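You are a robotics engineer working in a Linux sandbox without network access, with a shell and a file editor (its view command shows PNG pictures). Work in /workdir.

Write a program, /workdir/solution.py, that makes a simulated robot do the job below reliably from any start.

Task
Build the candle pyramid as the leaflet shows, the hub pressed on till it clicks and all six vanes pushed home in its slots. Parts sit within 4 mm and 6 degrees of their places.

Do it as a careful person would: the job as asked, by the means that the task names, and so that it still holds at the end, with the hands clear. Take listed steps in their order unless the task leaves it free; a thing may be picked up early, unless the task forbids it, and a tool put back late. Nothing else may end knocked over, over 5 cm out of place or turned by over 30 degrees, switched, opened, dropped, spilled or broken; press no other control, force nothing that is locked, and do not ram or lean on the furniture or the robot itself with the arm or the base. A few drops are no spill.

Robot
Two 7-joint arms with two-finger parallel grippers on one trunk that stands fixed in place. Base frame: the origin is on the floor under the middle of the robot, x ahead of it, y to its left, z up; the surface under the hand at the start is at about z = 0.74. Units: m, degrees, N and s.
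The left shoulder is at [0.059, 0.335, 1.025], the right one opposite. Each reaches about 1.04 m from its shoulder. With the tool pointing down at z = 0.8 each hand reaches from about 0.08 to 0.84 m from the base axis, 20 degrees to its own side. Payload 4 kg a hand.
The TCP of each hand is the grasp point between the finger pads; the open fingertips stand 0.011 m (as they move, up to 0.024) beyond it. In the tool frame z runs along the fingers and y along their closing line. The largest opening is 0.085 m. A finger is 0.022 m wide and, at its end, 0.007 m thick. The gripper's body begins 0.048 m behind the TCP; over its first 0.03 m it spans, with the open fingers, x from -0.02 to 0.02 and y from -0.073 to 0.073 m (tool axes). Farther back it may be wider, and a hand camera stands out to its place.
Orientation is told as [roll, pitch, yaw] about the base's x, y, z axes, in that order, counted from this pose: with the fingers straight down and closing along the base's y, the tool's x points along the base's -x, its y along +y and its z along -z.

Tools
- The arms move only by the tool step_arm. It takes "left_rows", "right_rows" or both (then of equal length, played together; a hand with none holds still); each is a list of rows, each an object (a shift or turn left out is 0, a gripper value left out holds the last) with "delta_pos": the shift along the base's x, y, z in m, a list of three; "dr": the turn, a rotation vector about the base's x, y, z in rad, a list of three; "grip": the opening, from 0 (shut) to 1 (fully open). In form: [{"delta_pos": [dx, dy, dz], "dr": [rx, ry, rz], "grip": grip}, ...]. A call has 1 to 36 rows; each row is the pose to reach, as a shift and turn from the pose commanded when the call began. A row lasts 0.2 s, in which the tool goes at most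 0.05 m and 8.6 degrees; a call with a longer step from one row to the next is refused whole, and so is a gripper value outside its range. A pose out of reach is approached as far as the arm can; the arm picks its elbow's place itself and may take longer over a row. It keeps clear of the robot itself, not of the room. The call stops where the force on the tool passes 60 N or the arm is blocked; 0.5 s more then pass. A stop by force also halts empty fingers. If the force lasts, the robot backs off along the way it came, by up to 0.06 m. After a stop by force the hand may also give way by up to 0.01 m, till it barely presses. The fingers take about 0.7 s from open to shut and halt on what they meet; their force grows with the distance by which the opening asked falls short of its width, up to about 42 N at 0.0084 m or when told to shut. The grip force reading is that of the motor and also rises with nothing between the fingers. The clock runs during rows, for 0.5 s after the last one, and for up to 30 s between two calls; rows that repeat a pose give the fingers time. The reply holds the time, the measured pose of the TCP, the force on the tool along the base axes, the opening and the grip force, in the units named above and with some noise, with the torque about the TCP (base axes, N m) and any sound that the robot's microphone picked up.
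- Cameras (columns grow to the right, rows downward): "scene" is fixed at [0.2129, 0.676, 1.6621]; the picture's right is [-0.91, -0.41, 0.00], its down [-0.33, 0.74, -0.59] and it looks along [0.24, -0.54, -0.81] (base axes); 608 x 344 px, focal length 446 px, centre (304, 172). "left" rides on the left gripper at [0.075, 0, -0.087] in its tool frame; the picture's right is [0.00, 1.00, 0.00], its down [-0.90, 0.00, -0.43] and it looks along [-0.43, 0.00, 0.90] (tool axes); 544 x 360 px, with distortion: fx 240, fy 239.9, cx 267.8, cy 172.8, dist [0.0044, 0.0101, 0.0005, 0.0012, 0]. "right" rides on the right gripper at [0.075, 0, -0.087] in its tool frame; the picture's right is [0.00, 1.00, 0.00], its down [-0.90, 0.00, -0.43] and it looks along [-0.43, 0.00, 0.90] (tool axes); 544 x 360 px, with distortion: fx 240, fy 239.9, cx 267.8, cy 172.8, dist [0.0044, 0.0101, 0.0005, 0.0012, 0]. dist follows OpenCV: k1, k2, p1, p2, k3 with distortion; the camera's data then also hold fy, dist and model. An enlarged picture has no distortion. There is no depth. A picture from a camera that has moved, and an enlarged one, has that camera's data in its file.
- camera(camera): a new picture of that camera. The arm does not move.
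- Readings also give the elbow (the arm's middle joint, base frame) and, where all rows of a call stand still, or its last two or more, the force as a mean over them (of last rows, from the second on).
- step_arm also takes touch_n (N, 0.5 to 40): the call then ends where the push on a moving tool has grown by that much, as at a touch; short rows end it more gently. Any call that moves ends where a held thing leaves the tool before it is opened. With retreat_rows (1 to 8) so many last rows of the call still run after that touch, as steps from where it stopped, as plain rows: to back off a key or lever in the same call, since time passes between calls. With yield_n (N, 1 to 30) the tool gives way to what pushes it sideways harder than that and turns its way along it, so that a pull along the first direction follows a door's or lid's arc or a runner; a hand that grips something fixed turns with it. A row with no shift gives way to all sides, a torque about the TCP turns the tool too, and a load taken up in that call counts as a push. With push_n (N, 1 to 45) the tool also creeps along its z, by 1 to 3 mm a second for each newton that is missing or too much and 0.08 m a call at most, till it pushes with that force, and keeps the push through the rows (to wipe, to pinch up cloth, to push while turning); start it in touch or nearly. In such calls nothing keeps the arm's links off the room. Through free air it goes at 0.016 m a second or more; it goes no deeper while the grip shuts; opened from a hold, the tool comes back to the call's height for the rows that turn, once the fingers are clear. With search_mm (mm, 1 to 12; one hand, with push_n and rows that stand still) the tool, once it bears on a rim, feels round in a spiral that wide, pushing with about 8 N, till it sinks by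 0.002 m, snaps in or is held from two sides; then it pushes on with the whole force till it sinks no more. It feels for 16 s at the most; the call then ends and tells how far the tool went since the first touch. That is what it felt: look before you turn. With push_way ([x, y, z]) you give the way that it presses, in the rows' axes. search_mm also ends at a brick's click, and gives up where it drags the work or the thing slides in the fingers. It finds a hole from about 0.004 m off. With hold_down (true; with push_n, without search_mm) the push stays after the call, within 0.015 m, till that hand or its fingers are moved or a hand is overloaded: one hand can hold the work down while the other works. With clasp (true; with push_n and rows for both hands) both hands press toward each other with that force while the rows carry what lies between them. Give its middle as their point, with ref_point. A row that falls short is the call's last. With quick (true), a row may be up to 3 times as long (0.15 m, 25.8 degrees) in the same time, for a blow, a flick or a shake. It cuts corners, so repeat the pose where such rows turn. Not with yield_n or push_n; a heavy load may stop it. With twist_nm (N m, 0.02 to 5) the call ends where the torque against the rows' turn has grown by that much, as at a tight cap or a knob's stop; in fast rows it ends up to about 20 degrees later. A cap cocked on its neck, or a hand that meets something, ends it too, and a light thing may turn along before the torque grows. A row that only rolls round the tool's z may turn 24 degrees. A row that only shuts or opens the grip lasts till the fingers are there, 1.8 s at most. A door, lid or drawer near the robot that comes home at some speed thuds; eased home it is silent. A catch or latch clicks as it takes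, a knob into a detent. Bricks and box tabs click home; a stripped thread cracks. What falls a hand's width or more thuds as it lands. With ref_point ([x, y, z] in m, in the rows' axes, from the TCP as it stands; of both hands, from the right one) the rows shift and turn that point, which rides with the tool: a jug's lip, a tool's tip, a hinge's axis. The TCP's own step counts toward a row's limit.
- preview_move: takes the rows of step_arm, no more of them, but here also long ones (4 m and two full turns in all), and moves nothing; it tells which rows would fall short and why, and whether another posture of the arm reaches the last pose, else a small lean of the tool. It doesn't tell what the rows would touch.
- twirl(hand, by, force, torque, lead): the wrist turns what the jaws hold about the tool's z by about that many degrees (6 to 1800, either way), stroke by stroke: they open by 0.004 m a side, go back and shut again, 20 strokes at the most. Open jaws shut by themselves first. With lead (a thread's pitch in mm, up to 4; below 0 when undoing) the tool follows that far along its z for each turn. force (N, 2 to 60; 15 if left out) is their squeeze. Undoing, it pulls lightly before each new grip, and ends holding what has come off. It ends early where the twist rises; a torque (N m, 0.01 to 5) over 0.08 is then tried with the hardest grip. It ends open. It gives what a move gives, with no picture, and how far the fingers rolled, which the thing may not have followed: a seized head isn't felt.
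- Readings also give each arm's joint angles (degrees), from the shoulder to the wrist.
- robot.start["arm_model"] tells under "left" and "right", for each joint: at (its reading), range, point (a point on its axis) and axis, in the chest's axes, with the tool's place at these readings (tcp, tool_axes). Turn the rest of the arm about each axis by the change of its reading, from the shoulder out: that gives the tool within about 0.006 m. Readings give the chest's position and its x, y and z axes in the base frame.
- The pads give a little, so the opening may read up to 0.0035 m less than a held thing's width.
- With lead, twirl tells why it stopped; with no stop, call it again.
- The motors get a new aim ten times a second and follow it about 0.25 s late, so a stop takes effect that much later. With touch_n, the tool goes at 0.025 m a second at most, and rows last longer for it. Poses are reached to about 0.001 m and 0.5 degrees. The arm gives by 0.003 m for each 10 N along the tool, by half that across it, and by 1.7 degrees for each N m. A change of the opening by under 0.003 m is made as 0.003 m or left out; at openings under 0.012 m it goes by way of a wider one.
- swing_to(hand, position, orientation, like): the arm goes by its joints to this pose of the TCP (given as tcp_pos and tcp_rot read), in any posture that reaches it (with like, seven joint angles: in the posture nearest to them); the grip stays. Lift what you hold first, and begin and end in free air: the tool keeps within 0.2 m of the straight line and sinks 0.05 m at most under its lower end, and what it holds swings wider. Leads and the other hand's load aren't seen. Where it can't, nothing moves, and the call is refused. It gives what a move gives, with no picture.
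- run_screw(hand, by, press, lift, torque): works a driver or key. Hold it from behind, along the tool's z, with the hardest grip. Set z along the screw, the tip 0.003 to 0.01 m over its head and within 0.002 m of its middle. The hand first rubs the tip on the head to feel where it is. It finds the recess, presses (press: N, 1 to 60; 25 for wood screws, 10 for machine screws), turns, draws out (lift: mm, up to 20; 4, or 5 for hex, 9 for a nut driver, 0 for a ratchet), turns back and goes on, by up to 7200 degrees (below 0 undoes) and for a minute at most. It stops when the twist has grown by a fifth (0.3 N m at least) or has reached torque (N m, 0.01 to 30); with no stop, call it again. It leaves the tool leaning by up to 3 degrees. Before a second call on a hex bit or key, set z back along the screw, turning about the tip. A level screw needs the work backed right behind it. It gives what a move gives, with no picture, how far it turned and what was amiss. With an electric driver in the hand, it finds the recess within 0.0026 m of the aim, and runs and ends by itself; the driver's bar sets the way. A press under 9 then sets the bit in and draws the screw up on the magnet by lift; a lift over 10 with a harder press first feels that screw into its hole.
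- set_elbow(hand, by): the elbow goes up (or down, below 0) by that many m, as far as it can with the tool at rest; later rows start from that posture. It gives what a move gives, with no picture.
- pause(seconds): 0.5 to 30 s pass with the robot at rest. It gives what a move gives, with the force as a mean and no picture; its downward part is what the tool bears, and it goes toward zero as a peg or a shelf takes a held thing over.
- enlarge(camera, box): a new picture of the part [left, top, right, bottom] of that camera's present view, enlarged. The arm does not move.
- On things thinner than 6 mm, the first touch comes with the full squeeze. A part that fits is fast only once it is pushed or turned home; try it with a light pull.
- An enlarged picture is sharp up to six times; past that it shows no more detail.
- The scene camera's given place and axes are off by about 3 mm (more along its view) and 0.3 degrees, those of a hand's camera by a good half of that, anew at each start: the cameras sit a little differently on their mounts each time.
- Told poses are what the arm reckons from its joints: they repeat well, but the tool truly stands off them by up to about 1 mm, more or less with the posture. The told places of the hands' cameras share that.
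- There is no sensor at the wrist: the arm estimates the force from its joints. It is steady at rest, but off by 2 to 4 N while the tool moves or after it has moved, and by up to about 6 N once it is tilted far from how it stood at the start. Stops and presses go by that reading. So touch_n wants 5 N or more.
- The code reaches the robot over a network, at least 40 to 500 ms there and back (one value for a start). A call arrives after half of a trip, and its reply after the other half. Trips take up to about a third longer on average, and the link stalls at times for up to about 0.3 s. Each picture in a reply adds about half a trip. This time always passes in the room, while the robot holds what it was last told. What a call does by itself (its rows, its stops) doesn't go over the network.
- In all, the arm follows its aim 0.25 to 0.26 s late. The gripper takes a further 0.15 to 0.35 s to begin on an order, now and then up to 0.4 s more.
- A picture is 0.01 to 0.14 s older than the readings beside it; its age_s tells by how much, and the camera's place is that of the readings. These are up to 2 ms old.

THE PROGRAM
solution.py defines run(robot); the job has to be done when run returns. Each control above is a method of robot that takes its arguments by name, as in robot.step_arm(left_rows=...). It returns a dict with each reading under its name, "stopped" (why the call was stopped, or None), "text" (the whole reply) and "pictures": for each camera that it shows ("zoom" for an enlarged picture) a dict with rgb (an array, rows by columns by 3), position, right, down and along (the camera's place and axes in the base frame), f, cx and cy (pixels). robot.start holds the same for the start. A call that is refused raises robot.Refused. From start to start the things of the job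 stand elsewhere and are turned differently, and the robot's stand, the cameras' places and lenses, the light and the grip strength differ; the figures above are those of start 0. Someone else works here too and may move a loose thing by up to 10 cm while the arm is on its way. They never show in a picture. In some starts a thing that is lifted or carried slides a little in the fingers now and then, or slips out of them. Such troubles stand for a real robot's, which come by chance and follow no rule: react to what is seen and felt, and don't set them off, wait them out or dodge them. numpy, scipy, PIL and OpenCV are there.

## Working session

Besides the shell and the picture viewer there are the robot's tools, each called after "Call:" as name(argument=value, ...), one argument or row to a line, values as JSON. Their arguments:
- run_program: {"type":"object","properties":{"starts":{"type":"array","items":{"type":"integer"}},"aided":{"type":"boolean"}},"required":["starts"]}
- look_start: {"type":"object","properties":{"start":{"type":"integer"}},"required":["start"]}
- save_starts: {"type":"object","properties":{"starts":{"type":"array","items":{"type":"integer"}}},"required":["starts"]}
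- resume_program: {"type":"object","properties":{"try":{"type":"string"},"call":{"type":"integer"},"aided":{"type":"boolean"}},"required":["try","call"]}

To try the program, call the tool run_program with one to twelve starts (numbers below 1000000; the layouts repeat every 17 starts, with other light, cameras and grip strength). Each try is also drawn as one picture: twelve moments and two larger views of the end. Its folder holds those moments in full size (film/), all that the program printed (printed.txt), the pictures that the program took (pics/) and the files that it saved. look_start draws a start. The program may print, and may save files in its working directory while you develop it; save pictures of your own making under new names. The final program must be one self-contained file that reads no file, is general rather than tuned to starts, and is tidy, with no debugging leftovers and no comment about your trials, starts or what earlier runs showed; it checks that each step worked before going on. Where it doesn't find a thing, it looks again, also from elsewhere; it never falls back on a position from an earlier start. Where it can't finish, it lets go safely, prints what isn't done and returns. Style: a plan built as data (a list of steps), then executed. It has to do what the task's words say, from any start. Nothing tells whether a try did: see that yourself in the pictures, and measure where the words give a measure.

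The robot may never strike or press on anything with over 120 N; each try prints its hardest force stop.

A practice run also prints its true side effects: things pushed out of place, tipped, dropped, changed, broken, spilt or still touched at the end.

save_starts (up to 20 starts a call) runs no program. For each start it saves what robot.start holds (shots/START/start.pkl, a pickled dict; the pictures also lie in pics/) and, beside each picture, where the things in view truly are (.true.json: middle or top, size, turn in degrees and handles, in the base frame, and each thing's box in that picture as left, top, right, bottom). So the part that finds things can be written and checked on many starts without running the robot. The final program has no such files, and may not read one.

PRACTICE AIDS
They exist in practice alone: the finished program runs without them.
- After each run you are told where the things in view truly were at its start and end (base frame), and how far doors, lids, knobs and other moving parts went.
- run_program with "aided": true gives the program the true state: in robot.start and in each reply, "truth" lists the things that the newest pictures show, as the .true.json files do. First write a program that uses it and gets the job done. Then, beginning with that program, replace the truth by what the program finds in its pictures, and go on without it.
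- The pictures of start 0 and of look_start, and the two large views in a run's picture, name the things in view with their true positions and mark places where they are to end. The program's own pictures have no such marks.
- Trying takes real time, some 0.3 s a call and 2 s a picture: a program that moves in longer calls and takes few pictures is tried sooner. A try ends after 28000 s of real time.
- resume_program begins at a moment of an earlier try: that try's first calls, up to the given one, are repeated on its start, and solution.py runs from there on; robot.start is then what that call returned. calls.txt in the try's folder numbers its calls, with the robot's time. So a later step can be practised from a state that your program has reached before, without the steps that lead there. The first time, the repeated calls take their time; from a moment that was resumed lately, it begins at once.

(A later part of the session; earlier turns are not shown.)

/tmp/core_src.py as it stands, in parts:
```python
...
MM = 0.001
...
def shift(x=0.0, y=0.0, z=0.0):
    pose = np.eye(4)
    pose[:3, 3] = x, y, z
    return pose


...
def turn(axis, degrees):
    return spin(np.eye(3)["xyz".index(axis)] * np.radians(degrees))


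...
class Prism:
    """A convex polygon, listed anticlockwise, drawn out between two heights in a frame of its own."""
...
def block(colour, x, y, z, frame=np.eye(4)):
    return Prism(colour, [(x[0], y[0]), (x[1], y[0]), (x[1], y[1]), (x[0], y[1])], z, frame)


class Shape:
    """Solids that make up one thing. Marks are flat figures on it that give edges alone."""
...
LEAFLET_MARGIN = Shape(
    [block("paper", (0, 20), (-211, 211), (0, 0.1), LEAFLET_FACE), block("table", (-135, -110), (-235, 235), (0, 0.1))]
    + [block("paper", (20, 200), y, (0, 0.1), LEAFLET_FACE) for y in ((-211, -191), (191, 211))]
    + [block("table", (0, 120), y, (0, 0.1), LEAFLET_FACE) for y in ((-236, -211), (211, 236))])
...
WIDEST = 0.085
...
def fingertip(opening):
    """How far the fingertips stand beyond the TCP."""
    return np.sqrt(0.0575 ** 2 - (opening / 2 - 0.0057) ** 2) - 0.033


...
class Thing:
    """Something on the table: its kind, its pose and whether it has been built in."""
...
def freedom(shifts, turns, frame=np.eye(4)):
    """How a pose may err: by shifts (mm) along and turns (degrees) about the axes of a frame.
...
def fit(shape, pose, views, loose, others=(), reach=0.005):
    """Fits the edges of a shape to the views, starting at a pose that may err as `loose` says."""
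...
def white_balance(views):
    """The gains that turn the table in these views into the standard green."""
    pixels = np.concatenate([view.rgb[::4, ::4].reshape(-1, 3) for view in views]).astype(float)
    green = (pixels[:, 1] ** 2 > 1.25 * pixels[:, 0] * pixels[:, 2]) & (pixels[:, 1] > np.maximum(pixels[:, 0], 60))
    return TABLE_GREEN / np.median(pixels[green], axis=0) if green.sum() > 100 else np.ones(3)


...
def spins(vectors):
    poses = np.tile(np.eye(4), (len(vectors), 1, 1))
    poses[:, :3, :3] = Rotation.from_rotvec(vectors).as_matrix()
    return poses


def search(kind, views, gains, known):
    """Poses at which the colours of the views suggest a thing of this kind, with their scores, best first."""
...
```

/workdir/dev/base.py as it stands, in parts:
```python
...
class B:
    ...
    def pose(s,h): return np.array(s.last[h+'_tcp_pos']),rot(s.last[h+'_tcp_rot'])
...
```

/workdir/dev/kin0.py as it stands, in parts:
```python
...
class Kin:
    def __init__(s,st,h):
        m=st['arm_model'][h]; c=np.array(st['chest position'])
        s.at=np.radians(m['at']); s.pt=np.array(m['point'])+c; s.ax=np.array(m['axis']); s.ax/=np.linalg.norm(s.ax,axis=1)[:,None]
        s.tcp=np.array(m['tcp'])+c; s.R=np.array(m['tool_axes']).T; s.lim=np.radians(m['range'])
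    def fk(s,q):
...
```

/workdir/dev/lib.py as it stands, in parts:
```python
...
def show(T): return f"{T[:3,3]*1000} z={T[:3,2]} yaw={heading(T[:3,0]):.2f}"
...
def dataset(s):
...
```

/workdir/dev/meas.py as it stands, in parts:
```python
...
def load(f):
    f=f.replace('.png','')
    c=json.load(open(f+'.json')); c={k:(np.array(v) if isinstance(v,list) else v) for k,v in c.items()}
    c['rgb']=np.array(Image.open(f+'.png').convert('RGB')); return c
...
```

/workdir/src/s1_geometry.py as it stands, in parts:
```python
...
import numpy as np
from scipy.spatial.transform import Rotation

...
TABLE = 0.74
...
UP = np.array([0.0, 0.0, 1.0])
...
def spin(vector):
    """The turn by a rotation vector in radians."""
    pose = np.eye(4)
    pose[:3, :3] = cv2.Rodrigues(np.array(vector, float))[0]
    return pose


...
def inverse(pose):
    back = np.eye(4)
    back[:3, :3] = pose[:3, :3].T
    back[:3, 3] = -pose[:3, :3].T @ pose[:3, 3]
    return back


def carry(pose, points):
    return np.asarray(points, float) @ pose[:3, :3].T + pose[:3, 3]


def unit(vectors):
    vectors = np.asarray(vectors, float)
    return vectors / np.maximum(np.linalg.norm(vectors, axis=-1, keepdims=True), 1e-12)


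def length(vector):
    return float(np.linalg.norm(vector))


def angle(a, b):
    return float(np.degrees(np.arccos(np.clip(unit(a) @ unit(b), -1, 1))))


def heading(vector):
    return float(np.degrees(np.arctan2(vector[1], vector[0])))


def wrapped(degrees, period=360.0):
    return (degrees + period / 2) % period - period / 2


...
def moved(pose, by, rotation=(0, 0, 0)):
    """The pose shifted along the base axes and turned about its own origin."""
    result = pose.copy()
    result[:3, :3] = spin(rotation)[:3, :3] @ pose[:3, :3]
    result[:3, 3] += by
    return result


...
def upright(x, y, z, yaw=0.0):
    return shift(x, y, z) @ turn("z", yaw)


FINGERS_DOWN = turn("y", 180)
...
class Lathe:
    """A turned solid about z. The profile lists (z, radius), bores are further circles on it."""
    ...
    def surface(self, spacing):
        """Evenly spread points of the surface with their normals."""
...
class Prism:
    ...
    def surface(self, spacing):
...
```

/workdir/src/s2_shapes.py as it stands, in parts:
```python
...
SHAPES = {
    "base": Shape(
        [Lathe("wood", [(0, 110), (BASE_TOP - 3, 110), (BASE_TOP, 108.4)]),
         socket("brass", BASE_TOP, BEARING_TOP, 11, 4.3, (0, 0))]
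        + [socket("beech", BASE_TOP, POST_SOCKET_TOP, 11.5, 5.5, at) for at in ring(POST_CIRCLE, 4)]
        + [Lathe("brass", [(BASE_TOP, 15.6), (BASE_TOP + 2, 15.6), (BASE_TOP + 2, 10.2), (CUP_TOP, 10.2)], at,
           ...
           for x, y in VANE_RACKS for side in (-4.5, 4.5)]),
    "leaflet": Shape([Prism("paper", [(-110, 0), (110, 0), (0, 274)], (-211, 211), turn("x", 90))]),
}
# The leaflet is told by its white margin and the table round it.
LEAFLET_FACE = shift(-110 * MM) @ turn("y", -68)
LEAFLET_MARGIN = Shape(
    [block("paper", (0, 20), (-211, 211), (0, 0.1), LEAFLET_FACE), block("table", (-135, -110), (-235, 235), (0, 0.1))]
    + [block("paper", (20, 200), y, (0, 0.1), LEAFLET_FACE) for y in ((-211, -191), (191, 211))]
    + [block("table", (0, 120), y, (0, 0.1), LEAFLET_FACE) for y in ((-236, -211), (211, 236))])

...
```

```bash
cd /workdir && python3 - <<'E'
import re
p='src/s2_shapes.py'; s=open(p).read()
s=s.replace('''Shape([Prism("paper", [(-110, 0), (110, 0), (0, 274)], (-211, 211), turn("x", 90))])''','''Shape([Prism("paper", [(0, 0), (200, 0), (148.5, 257)], (-210, 210), turn("x", 90))])''')
s=s.replace('''LEAFLET_FACE = shift(-110 * MM) @ turn("y", -68)''','''LEAFLET_FACE = turn("y", -60)''')
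s=s.replace('''block("paper", (0, 20), (-211, 211), (0, 0.1), LEAFLET_FACE), block("table", (-135, -110), (-235, 235), (0, 0.1))]''','''block("paper", (0, 20), (-210, 210), (0, 0.1), LEAFLET_FACE), block("table", (-25, 0), (-235, 235), (0, 0.1))]''')
s=s.replace('''((-211, -191), (191, 211))''','((-210, -190), (190, 210))').replace('((-236, -211), (211, 236))','((-235, -210), (210, 235))')
open(p,'w').write(s)
E
cd dev; cat > t10.py <<'E'
from lib import *
for s in range(17,26):
    T,E,S,tr=dataset(s)
    gains={h:white_balance([v for v in S if v.side==h]) for h in E}
    r=search('leaflet',S,gains,[])
    M=[fit(SHAPES['leaflet'],r[0][0]@shift(0,dy),S,freedom([4,6,.5],[.1,.1,2],r[0][0]),[],reach=0.012) for dy in np.arange(-0.08,0.09,0.02)]
    m=max(M,key=lambda m:m.quality); d=pickle.load(open(f'/workdir/runs/008_start{s}/data.pkl','rb'))
    print(s,round(M[4].quality,2),round(m.quality,2),np.round(m.pose[:2,3]*1e3),d[0][2]['left_joint angles'],d[0][2]['right_joint angles'])
for s in range(17):
    d=pickle.load(open(f'/workdir/shots/{s}/start.pkl','rb')); print(s,d['left_joint angles'],d['right_joint angles'],d['left_tcp_pos'],d['right_tcp_pos'])
d=pickle.load(open(f'/workdir/shots/0/start.pkl','rb')); m=d['arm_model']
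for h in m: print(h,np.array(m[h]['point']),np.array(m[h]['axis']),m[h]['tcp']) if h in('left','right') else print(h,m[h])
print(d.keys())
E
python3 t10.py
```

```text
17 0.72 0.73 [688.  44.] [-11.3, 25.8, -39.3, 83.9, 16.5, 76.1, 150.7] [-17.8, 12.5, -44.3, 81.5, 6.8, 93.5, 154.3]
18 0.73 0.73 [ 655. -111.] [5.3, 16.7, -28.6, 79.6, 7.9, 85.8, 146.5] [-18.9, 13.0, -45.8, 81.0, 7.1, 94.1, 153.7]
19 0.75 0.75 [742. -33.] [-17.8, 22.8, -43.8, 81.9, 15.7, 81.5, 154.0] [-8.3, 10.9, -31.0, 81.3, 3.5, 93.7, 157.5]
20 0.57 0.57 [664.  -9.] [-29.2, 43.7, -73.3, 79.0, 41.5, 86.7, 138.8] [-19.9, 13.2, -47.3, 81.2, 7.5, 93.8, 153.3]
21 0.62 0.62 [652.  52.] [-9.0, 29.2, -42.9, 80.3, 19.9, 78.1, 145.7] [-29.7, 17.8, -64.2, 80.8, 13.1, 94.9, 147.1]
22 0.74 0.74 [681. -66.] [-3.1, 31.4, -41.3, 74.3, 20.3, 81.7, 143.2] [138.6, -28.4, 89.0, 83.5, 24.7, 99.8, 133.2]
23 0.79 0.79 [705. -39.] [14.9, 36.2, -29.3, 57.1, 16.7, 90.3, 140.8] [74.0, 18.1, 79.6, 83.7, -17.1, 97.3, -176.0]
24 0.82 0.82 [699. -78.] [-5.8, 32.3, -45.1, 76.1, 22.5, 80.5, 141.6] [-33.4, 21.9, -74.5, 80.8, 18.1, 96.5, 140.8]
25 0.71 0.71 [736.  -1.] [-13.4, 26.0, -41.0, 86.1, 17.4, 74.4, 150.5] [-23.1, 14.5, -52.7, 81.0, 9.2, 94.1, 151.2]
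0 [-5.4, 16.3, -38.2, 87.9, 10.2, 79.3, 146.4] [-10.6, 17.9, -46.7, 86.0, 13.0, 81.7, 143.4] [0.427, 0.1714, 1.0629] [0.4275, -0.1693, 1.0732]
1 [-20.0, 24.2, -47.0, 84.7, 17.8, 78.8, 152.1] [-6.1, 19.1, -43.7, 84.8, 13.2, 81.4, 142.0] [0.4853, 0.2444, 1.0415] [0.4329, -0.1546, 1.0688]
2 [2.4, 10.5, -22.5, 84.8, 4.0, 85.4, 155.2] [8.7, 35.0, -32.0, 69.6, 18.1, 80.1, 141.0] [0.4165, 0.1949, 1.1047] [0.5345, -0.1005, 1.0098]
3 [-8.4, 31.7, -48.1, 74.9, 23.0, 83.2, 141.7] [-27.7, 30.7, -65.1, 83.1, 27.9, 83.6, 142.6] [0.5157, 0.1708, 1.0418] [0.4878, -0.2412, 1.0484]
4 [-8.5, 22.8, -33.1, 81.8, 12.4, 79.1, 155.2] [-19.1, 28.7, -54.2, 80.3, 23.1, 82.5, 145.4] [0.4943, 0.2242, 1.0461] [0.4974, -0.2192, 1.0494]
5 [14.5, 23.4, -25.3, 82.2, 10.1, 76.6, 139.7] [-31.7, 33.0, -70.0, 86.9, 31.1, 81.8, 140.2] [0.4503, 0.092, 1.0312] [0.4818, -0.2518, 1.0304]
6 [15.9, 22.5, -23.2, 80.0, 8.9, 79.2, 140.9] [-38.5, 33.9, -74.9, 92.0, 33.2, 80.0, 140.0] [0.4498, 0.0923, 1.047] [0.4677, -0.277, 1.0166]
7 [1.4, 24.1, -42.8, 80.9, 16.3, 81.4, 135.8] [-41.2, 18.2, -76.6, 90.0, 17.7, 85.7, 144.0] [0.4458, 0.1119, 1.0558] [0.3979, -0.2301, 1.096]
8 [-7.1, 26.7, -37.9, 79.1, 16.3, 79.5, 149.2] [-35.7, 33.0, -72.4, 89.7, 31.8, 80.7, 140.8] [0.5069, 0.1957, 1.0379] [0.4737, -0.2675, 1.0243]
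9 [-30.3, 18.8, -67.7, 88.5, 17.5, 84.3, 142.0] [13.0, 24.1, -28.7, 80.3, 11.6, 78.5, 138.1] [0.4108, 0.2061, 1.0865] [0.4515, -0.0871, 1.0392]
10 [9.9, 19.8, -28.2, 74.4, 9.2, 88.1, 142.8] [-25.6, 32.1, -62.9, 86.0, 28.8, 79.4, 141.0] [0.4452, 0.1174, 1.1024] [0.4911, -0.2329, 1.0203]
11 [-17.3, 36.9, -62.7, 81.1, 32.8, 81.5, 134.8] [-9.6, 29.3, -45.9, 76.2, 20.7, 83.0, 145.1] [0.51, 0.1879, 1.0115] [0.51, -0.1869, 1.0482]
12 [-37.9, 30.3, -74.4, 84.8, 29.2, 86.7, 144.0] [-1.4, 20.0, -40.1, 83.2, 12.9, 81.4, 141.1] [0.4683, 0.2761, 1.0667] [0.4386, -0.1394, 1.0668]
13 [4.9, 29.1, -27.2, 74.5, 13.0, 79.4, 148.4] [-46.1, 34.6, -86.0, 88.5, 34.6, 89.0, 140.2] [0.5221, 0.151, 1.0283] [0.4525, -0.3011, 1.0632]
14 [11.2, 19.7, -25.7, 78.7, 8.4, 83.6, 143.4] [-35.2, 20.3, -73.9, 89.5, 19.5, 84.9, 140.5] [0.444, 0.1179, 1.0779] [0.4066, -0.2145, 1.0864]
15 [-38.3, 43.2, -74.2, 81.6, 41.3, 85.6, 145.5] [1.9, 21.7, -37.7, 85.3, 13.4, 77.5, 139.5] [0.532, 0.3317, 1.0065] [0.442, -0.1269, 1.0409]
16 [-31.3, 26.6, -80.7, 84.9, 26.2, 90.4, 131.9] [-11.4, 16.4, -45.7, 85.6, 11.8, 82.9, 145.5] [0.4159, 0.196, 1.0999] [0.4242, -0.1771, 1.0828]
left [[ 0.06    0.33   -0.1284]
 [ 0.0595  0.3354  0.    ]
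 [ 0.1176  0.3472  0.202 ]
 [ 0.173   0.3474  0.405 ]
 [ 0.3403  0.2288  0.3674]
 [ 0.4269  0.1711  0.3478]
 [ 0.427   0.1711  0.1803]] [[ 0.      0.     -1.    ]
 [-0.0937  0.9956  0.    ]
 [ 0.2789  0.0262  0.96  ]
 [ 0.5171  0.8382 -0.1732]
 [ 0.8187 -0.5434 -0.1856]
 [ 0.5532  0.833   0.0014]
 [ 0.0013  0.0008 -1.    ]] [0.4272, 0.1712, 0.0383]
right [[ 0.06   -0.33   -0.1284]
 [ 0.059  -0.3353  0.    ]
 [ 0.1213 -0.3534  0.2002]
 [ 0.1812 -0.3602  0.4019]
 [ 0.3434 -0.2323  0.3733]
 [ 0.4275 -0.1697  0.358 ]
 [ 0.4275 -0.1694  0.1906]] [[ 0.      0.      1.    ]
 [ 0.1841  0.9829  0.    ]
 [-0.3016  0.0565 -0.9517]
 [-0.5541  0.8019  0.2232]
 [-0.7949 -0.5894  0.144 ]
 [-0.5956  0.8033  0.    ]
 [-0.001  -0.0007  1.    ]] [0.4277, -0.1693, 0.0485]
dict_keys(['stopped', 'text', 'time', 'left_tcp_pos', 'left_tcp_rot', 'left_ft_force', 'left_torque', 'left_gripper_width', 'left_grasp_force', 'left_joint angles', 'left_elbow', 'right_tcp_pos', 'right_tcp_rot', 'right_ft_force', 'right_torque', 'right_gripper_width', 'right_grasp_force', 'right_joint angles', 'right_elbow', 'chest position', 'chest axes', 'pictures', 'arm_model'])
```

```bash
cd /workdir
cat > src/s5_arms.py <<'E'


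# ---------------------------------------------------------------- the arms and their paths

PARK_JOINTS = np.array([-20.0, 15.0, 0.0, 65.0, 0.0, 100.0, 80.0])
FAR = 0.04
TRUNK = Shape([block("trunk", (-300, 160), (-450, 450), (0, 910))]
              + [Lathe("trunk", [(900, 65), (1100, 65)], (60, y)) for y in (-333, 333)])


def hand_spheres(opening):
    """Spheres (x, y, z, radius) that fill the hand, its camera and the wrist."""
    y, z = opening / 2 / MM, fingertip(opening) / MM
    knuckle = [np.interp(y, (0, 23, 43), values) for values in ((56, 62, 65), (-63, -72, -83))]
    half = [(x, y + 3.7, z - back, 3.7) for x in (-7.3, 0, 7.3) for back in (3.7, 11, 19, 27, 34)]
    half += [(x, y + 9.5, z - back, 4.6) for x in (-4, 4) for back in (11, 19, 27, 35)]
    for first, last, x, radius in (((y + 8, z - 45), (13, -62), 12, 8), ((y + 22, z - 46), knuckle, 6, 12)):
        half += [(side * x, *place, radius) for side in (-1, 1) for place in np.linspace(first, last, 3)]
    half += [(0, 46, -82, 15), (0, 18, -80, 27), (8, 9, -58, 13), (-8, 9, -58, 13), (58, 26, -148, 27)]
    middle = [(80, 0, -97, 27), (55, 0, -115, 21), (58, 0, -148, 27), (-42, 0, -92, 21), (-42, 0, -110, 21)]
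    middle += [(0, 0, -back, np.interp(back, (170, 280), (42, 56))) for back in range(115, 320, 28)]
    return np.array(half + [(x, -y, z, r) for x, y, z, r in half] + middle) * MM


def load_spheres(shape, grip):
    """Points of a held thing as spheres in the tool's frame."""
    points = np.r_[shape.surface(max(0.006, shape.reach / 9))[0], shape.corners[::8]]
    return np.c_[carry(grip, points), np.full(len(points), MM)]


def placed(poses, spheres):
    """The spheres at each of the poses."""
    centres = spheres[:, :3] @ poses[:, :3, :3].transpose(0, 2, 1) + poses[:, None, :3, 3]
    return np.concatenate([centres, np.broadcast_to(spheres[:, 3:], centres.shape[:2] + (1,))], axis=2)


def gaps(spheres, things):
    """For each set of spheres the least gap to the table, the walls and the things, up to FAR."""
    x, y, z, radius = np.moveaxis(spheres, 2, 0)
    gap = np.min([z - TABLE, 0.92 - x, 0.76 - np.abs(y)] - radius, axis=(0, 2)).clip(None, FAR)
    centres, radii, owner = spheres[..., :3].reshape(-1, 3), radius.ravel(), np.repeat(np.arange(len(x)), x.shape[1])
    for thing in things:
        near = np.flatnonzero(cdist(centres, [thing.middle()])[:, 0] - radii - thing.shape.reach < gap[owner])
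        local = carry(inverse(thing.pose), centres[near])
        for solid in thing.shape.solids if len(near) else ():
            outside = np.maximum(solid.corners.min(axis=0) - local, local - solid.corners.max(axis=0)).clip(0)
            bound = np.linalg.norm(outside, axis=1)
            close = bound - radii[near] < gap[owner[near]]
            if close.any():
                distance = np.maximum(solid.distance(local[close]), np.where(bound[close] > 0, bound[close], -1))
                np.minimum.at(gap, owner[near[close]], distance - radii[near[close]])
    return gap


def swing_and_twist(pose):
    """A tool's orientation as a lean from straight down and a turn about itself."""
    swing = unit(np.cross(-UP, pose[:3, 2])) * np.radians(angle(-UP, pose[:3, 2]))
    return swing, heading((spin(-swing) @ pose @ FINGERS_DOWN)[:3, 0])


def path(start, goal, vias=(), winding=0, stride=0.04):
    """Poses from the start to the goal, two for each row. A via is a point and the share of the turn done there."""
    (swing, twist), (last_swing, last_twist) = swing_and_twist(start), swing_and_twist(goal)
    lean, roll = last_swing - swing, wrapped(last_twist - twist) + 360 * winding
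    stations, steps = [np.r_[start[:3, 3], 0], *vias, np.r_[goal[:3, 3], 1]], []
    for a, b in zip(stations, stations[1:]):
        turning = (abs(roll) + np.degrees(length(lean))) * (b[3] - a[3])
        rows = int(np.ceil(max(length(b[:3] - a[:3]) / stride, turning / (200 * stride), 1e-6)))
        steps += [np.linspace(a, b, 2 * rows + 1)[1:], [b, b]]
    steps = np.concatenate(steps[:-1])
    poses = spins(swing + steps[:, 3:] * lean) @ spins(np.radians(twist + steps[:, 3:] * roll) * UP) @ FINGERS_DOWN
    poses[:, :3, 3] = steps[:, :3]
    return poses


class Arm:
    """One arm: its kinematics, its latest readings, and what it holds at which pose in the tool's frame."""

    def __init__(self, start, side):
        model, chest = start["arm_model"][side], shift(*start["chest position"])
        chest[:3, :3] = Rotation.from_matrix(np.transpose(start["chest axes"])).as_matrix()
        tool = shift(*model["tcp"])
        tool[:3, :3] = Rotation.from_matrix(np.transpose(model["tool_axes"])).as_matrix()
        self.side, self.sign, self.tool = side, 1 if side == "left" else -1, chest @ tool
        self.zero, self.limits = np.radians(model["at"]), np.radians(model["range"])
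        self.points, self.axes = carry(chest, model["point"]), unit(model["axis"]) @ chest[:3, :3].T
        self.twists = np.zeros((7, 4, 4))
        self.twists[:, :3, :3] = np.cross(np.eye(3), self.axes[:, None])
        self.twists[:, :3, 3] = np.cross(self.points, self.axes)
        self.park = self.posture(np.radians(PARK_JOINTS))[0]
        self.lens = start["pictures"][side]
        self.held, self.grip, self.camera_error = None, np.eye(4), np.eye(4)
        self.read(start)

    def read(self, reply):
        rotation = Rotation.from_euler("xyz", reply[self.side + "_tcp_rot"], degrees=True).as_rotvec()
        self.pose = moved(FINGERS_DOWN, reply[self.side + "_tcp_pos"], rotation)
        self.joints = np.radians(reply[self.side + "_joint angles"])
        self.opening = float(np.clip(reply[self.side + "_gripper_width"], 0, WIDEST))
        self.force = np.array(reply[self.side + "_ft_force"])
        if self.held:
            self.held.pose = self.pose @ self.grip

    def posture(self, joints):
        """The tool's pose, and a point and the direction of each joint's axis."""
        change = (joints - self.zero)[:, None, None]
        links = np.eye(4) + np.sin(change) * self.twists + (1 - np.cos(change)) * (self.twists @ self.twists)
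        for k in range(1, 7):
            links[k] = links[k - 1] @ links[k]
        points = (links[:, :3, :3] @ self.points[..., None])[..., 0] + links[:, :3, 3]
        return links[6] @ self.tool, points, (links[:, :3, :3] @ self.axes[..., None])[..., 0]

    def follow(self, joints, poses):
        """The last joint angles and the links' spheres along a path, or None where the arm cannot follow it."""
        tool, points, axes = self.posture(joints)
        low, high = np.minimum(self.limits[:, 0] + 0.09, joints), np.maximum(self.limits[:, 1] - 0.09, joints)
        track = []
        for pose in poses:
            turning = pose[:3, :3] @ tool[:3, :3].T
            error = np.concatenate([pose[:3, 3] - tool[:3, 3], (turning - turning.T)[[2, 0, 1], [1, 2, 0]] / 2])
            lever = tool[:3, 3] - points
            slopes = np.hstack([axes[:, [1, 2, 0]] * lever[:, [2, 0, 1]] - axes[:, [2, 0, 1]] * lever[:, [1, 2, 0]], axes])
            joints = joints + slopes @ np.linalg.solve(slopes.T @ slopes + 1e-5 * np.eye(6), error)
            tool, points, axes = self.posture(joints)
            if (joints < low - 0.01).any() or (joints > high + 0.01).any() or length(pose[:3, 3] - tool[:3, 3]) > 0.01:
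                return None
            track.append(points)
        return joints, self.link_spheres(np.array(track))

    @staticmethod
    def link_spheres(points):
        """Generous spheres round the upper arm and the forearm, for each set of joint points."""
        centres = np.concatenate([np.linspace(points[:, 2], points[:, 3], 4, axis=1),
                                  np.linspace(points[:, 3], points[:, 5], 6, axis=1)], axis=1)
        return np.concatenate([centres, np.full(centres.shape[:2] + (1,), 0.065)], axis=2)

    def outline(self, opening=None):
        """The spheres of the hand and of what it holds, in the tool's frame."""
        hand = hand_spheres(self.opening if opening is None else opening)
        return np.r_[hand, load_spheres(self.held.shape, self.grip)] if self.held else hand

    def body(self):
        """The spheres of the whole arm as it stands."""
        links = self.link_spheres(self.posture(self.joints)[1][None])
        return np.concatenate([placed(self.pose[None], self.outline()), links], axis=1)[0]

    def strain(self, poses):
        """How awkward tool poses are for this arm with its elbow up: 0 is easy, above 3 hardly possible."""
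        shoulder, elbow, wrist = self.points[[1, 3, 5]]
        upper, fore, along = length(elbow - shoulder), length(wrist - elbow), poses[:, :3, 2]
        wrists = poses[:, :3, 3] - along * length(self.tool[:3, 3] - wrist)
        out, reach = unit(wrists - shoulder), np.linalg.norm(wrists - shoulder, axis=1, keepdims=True)
        cosine = np.clip((upper ** 2 + reach ** 2 - fore ** 2) / (2 * upper * reach), -1, 1)
        elbows = shoulder + upper * (cosine * out + np.sqrt(1 - cosine ** 2) * unit(UP - out * out[:, 2:]))
        forearm = unit(wrists - elbows)
        bend = np.degrees(np.arccos(np.clip(np.sum(forearm * along, axis=1), -1, 1)))
        roll = np.degrees(np.arctan2(np.sum(forearm * poses[:, :3, 1], axis=1), np.sum(forearm * poses[:, :3, 0], axis=1)))
        return (((reach[:, 0] - 0.5) / 0.2) ** 6 + ((bend - 65) / 42) ** 6 + np.exp(-((180 - np.abs(roll)) / 20) ** 2) * 3
                + (np.maximum(0.1 - self.sign * wrists[:, 1], 0) / 0.3) ** 2 + 0.5 * (1 + along[:, 2]))


class Route:
    """A path that an arm can follow, the joint angles at its end, and its cost."""

    def __init__(self, poses, joints, cost):
        self.poses, self.joints, self.cost = poses, joints, cost


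def between_bodies(spheres, body):
    """For each set of spheres the least gap to another body of spheres."""
    flat = spheres.reshape(-1, 4)
    gap = (cdist(flat[:, :3], body[:, :3]) - body[:, 3]).min(axis=1) - flat[:, 3]
    return gap.reshape(len(spheres), -1).min(axis=1)


def find_route(arm, start, joints, goal, outline, things, other):
    """The best of some paths that keep the arm and its load off the things and off the other arm's body."""
    things, other = [*things, Thing("trunk", np.eye(4), TRUNK)], other[other[:, 3] > 0.004]

    def room(poses):
        spheres = placed(poses, outline)
        return np.minimum(gaps(spheres, things), between_bodies(spheres[:, ::-2], other) - 0.01)

    a, b, ends, ways = start[:3, 3], goal[:3, 3], room(np.array([start, goal])), [[]]
    for level in np.arange(max(a[2], b[2]), max(a[2], b[2], 1.2) + 0.05, 0.045):
        first, last = np.r_[a[:2], level, 0], np.r_[b[:2], level, 1]
        inner = np.r_[0.38, (a[1] + b[1]) / 2 + 0.08 * arm.sign, level, 0.5]
        ways += [[first, last], [first, inner, last], [first, inner * [1, 1, 1, 0], inner * [1, 1, 1, 2], last]]
    roll = wrapped(swing_and_twist(goal)[1] - swing_and_twist(start)[1])
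    paths = [path(start, goal, vias, winding) for winding in (0, -np.sign(roll)) for vias in ways]
    best, failures = None, 0
    for poses in sorted(paths, key=len):
        if failures > 14 or (best and best.cost < 0.01 * len(poses)):
            break
        steps = np.linalg.norm(np.diff(poses[:, :3], axis=0, prepend=start[None, :3]) * [0.1, 0.1, 0.1, 1], axis=(1, 2))
        gone = np.cumsum(steps)
        needed = np.minimum(np.minimum(ends[0] + 0.1 * gone, ends[1] + 0.1 * (gone[-1] - gone)) - 0.004, 0.012)
        gap = room(poses)
        cost = 0.01 * len(poses) + 0.06 * np.sum((1 - gap / FAR) ** 2)
        if (gap < needed).any() or (best and cost >= best.cost):
            continue
        followed = arm.follow(joints, poses)
        if followed and gaps(followed[1], things[:-1]).min() > 0.005 and between_bodies(followed[1], other).min() > 0.01:
            best = Route(poses, followed[0], cost)
        else:
            failures += 1
    return best
E
sed -i 's/^from scipy.spatial.transform import Rotation/from scipy.spatial.distance import cdist\nfrom scipy.spatial.transform import Rotation/' src/s1_geometry.py
cd dev; cat > t11.py <<'E'
from lib import *
st=pickle.load(open('/workdir/shots/0/start.pkl','rb'))
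L,R=Arm(st,'left'),Arm(st,'right')
for a in (L,R):
    print(show(a.park),show(a.posture(a.joints)[0]),show(a.pose))
    t=time.time(); r=find_route(a,a.pose,a.joints,a.park,a.outline(),[],(R if a is L else L).body()); print(time.time()-t,len(r.poses),np.degrees(r.joints))
    q=np.radians(PARK_JOINTS)
    for yaw in range(0,360,30):
        g=upright(0.45,0.1*a.sign,0.9,yaw)@FINGERS_DOWN
        t=time.time(); r=find_route(a,a.park,q,g,a.outline(),[],np.array([[0,0,5,0.1]]))
        print(yaw,a.strain(g[None]).round(2),round(time.time()-t,2),r and (len(r.poses),np.degrees(r.joints).round()))
E
python3 t11.py
```

```text
[ 453.3645  472.1159 1176.424 ] z=[ 0.0001  0.     -1.    ] yaw=-59.97 [ 427.0623  171.3367 1063.2487] z=[ 0.0007  0.0002 -1.    ] yaw=-179.95 [ 427.   171.4 1062.9] z=[ 0.0017  0.     -1.    ] yaw=180.00
0.007032871246337891 32 [-25.7441  15.3343  -8.4946  64.7965   2.2833 100.0209  77.9521]
0 [0.27] 0.01 (32, array([ 10.,  32., -30.,  97.,  19.,  56., 133.]))
30 [0.] 0.01 (24, array([ 13.,  31., -25.,  97.,  16.,  55., 105.]))
60 [0.] 0.01 (24, array([ 16.,  30., -21.,  97.,  13.,  55.,  78.]))
90 [0.] 0.01 (24, array([ 19.,  30., -17.,  98.,  10.,  54.,  50.]))
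120 [0.] 0.01 (24, array([ 22.,  29., -12.,  98.,   7.,  54.,  23.]))
150 [0.] 0.01 (24, array([25., 29., -8., 98.,  5., 54., -5.]))
180 [0.] 0.01 (24, array([ 28.,  28.,  -4.,  98.,   2.,  54., -32.]))
210 [0.] 0.01 (24, array([ 31.,  28.,   1.,  98.,  -0.,  54., -60.]))
240 [0.] 0.01 (30, array([ 34.,  28.,   5.,  98.,  -3.,  54., -88.]))
270 [0.] 0.01 (38, array([  37.,   28.,   10.,   98.,   -6.,   54., -115.]))
300 [0.37] 0.01 (46, array([  40.,   28.,   14.,   98.,   -8.,   54., -143.]))
330 [2.99] 0.01 (38, array([  8.,  33., -35.,  97.,  22.,  57., 160.]))
[ 453.7698 -471.5576 1176.3973] z=[-0.  0. -1.] yaw=60.02 [ 427.3466 -168.733  1073.3706] z=[-0.0003  0.0012 -1.    ] yaw=-180.00 [ 427.5 -169.3 1073.2] z=[ 0.0017  0.     -1.    ] yaw=180.00
0.006827592849731445 32 [-31.2035  15.9039 -16.7504  64.5709   4.6109 100.1365  75.8785]
0 [0.27] 0.01 (30, array([ 10.,  32., -30.,  97.,  19.,  56., 133.]))
30 [2.99] 0.01 (38, array([  8.,  33., -35.,  97.,  22.,  57., 160.]))
60 [0.37] 0.01 (46, array([  40.,   28.,   14.,   98.,   -8.,   54., -143.]))
90 [0.] 0.01 (38, array([  37.,   28.,   10.,   98.,   -6.,   54., -115.]))
120 [0.] 0.01 (32, array([ 34.,  28.,   5.,  98.,  -3.,  54., -88.]))
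150 [0.] 0.0 (24, array([ 31.,  28.,   1.,  98.,  -0.,  54., -60.]))
180 [0.] 0.0 (24, array([ 28.,  28.,  -4.,  98.,   2.,  54., -32.]))
210 [0.] 0.01 (24, array([25., 29., -8., 98.,  5., 54., -5.]))
240 [0.] 0.01 (24, array([ 22.,  29., -12.,  98.,   7.,  54.,  23.]))
270 [0.] 0.01 (24, array([ 19.,  30., -17.,  98.,  10.,  54.,  50.]))
300 [0.] 0.01 (24, array([ 16.,  30., -21.,  97.,  13.,  55.,  78.]))
330 [0.] 0.01 (24, array([ 13.,  31., -25.,  97.,  16.,  55., 105.]))
```

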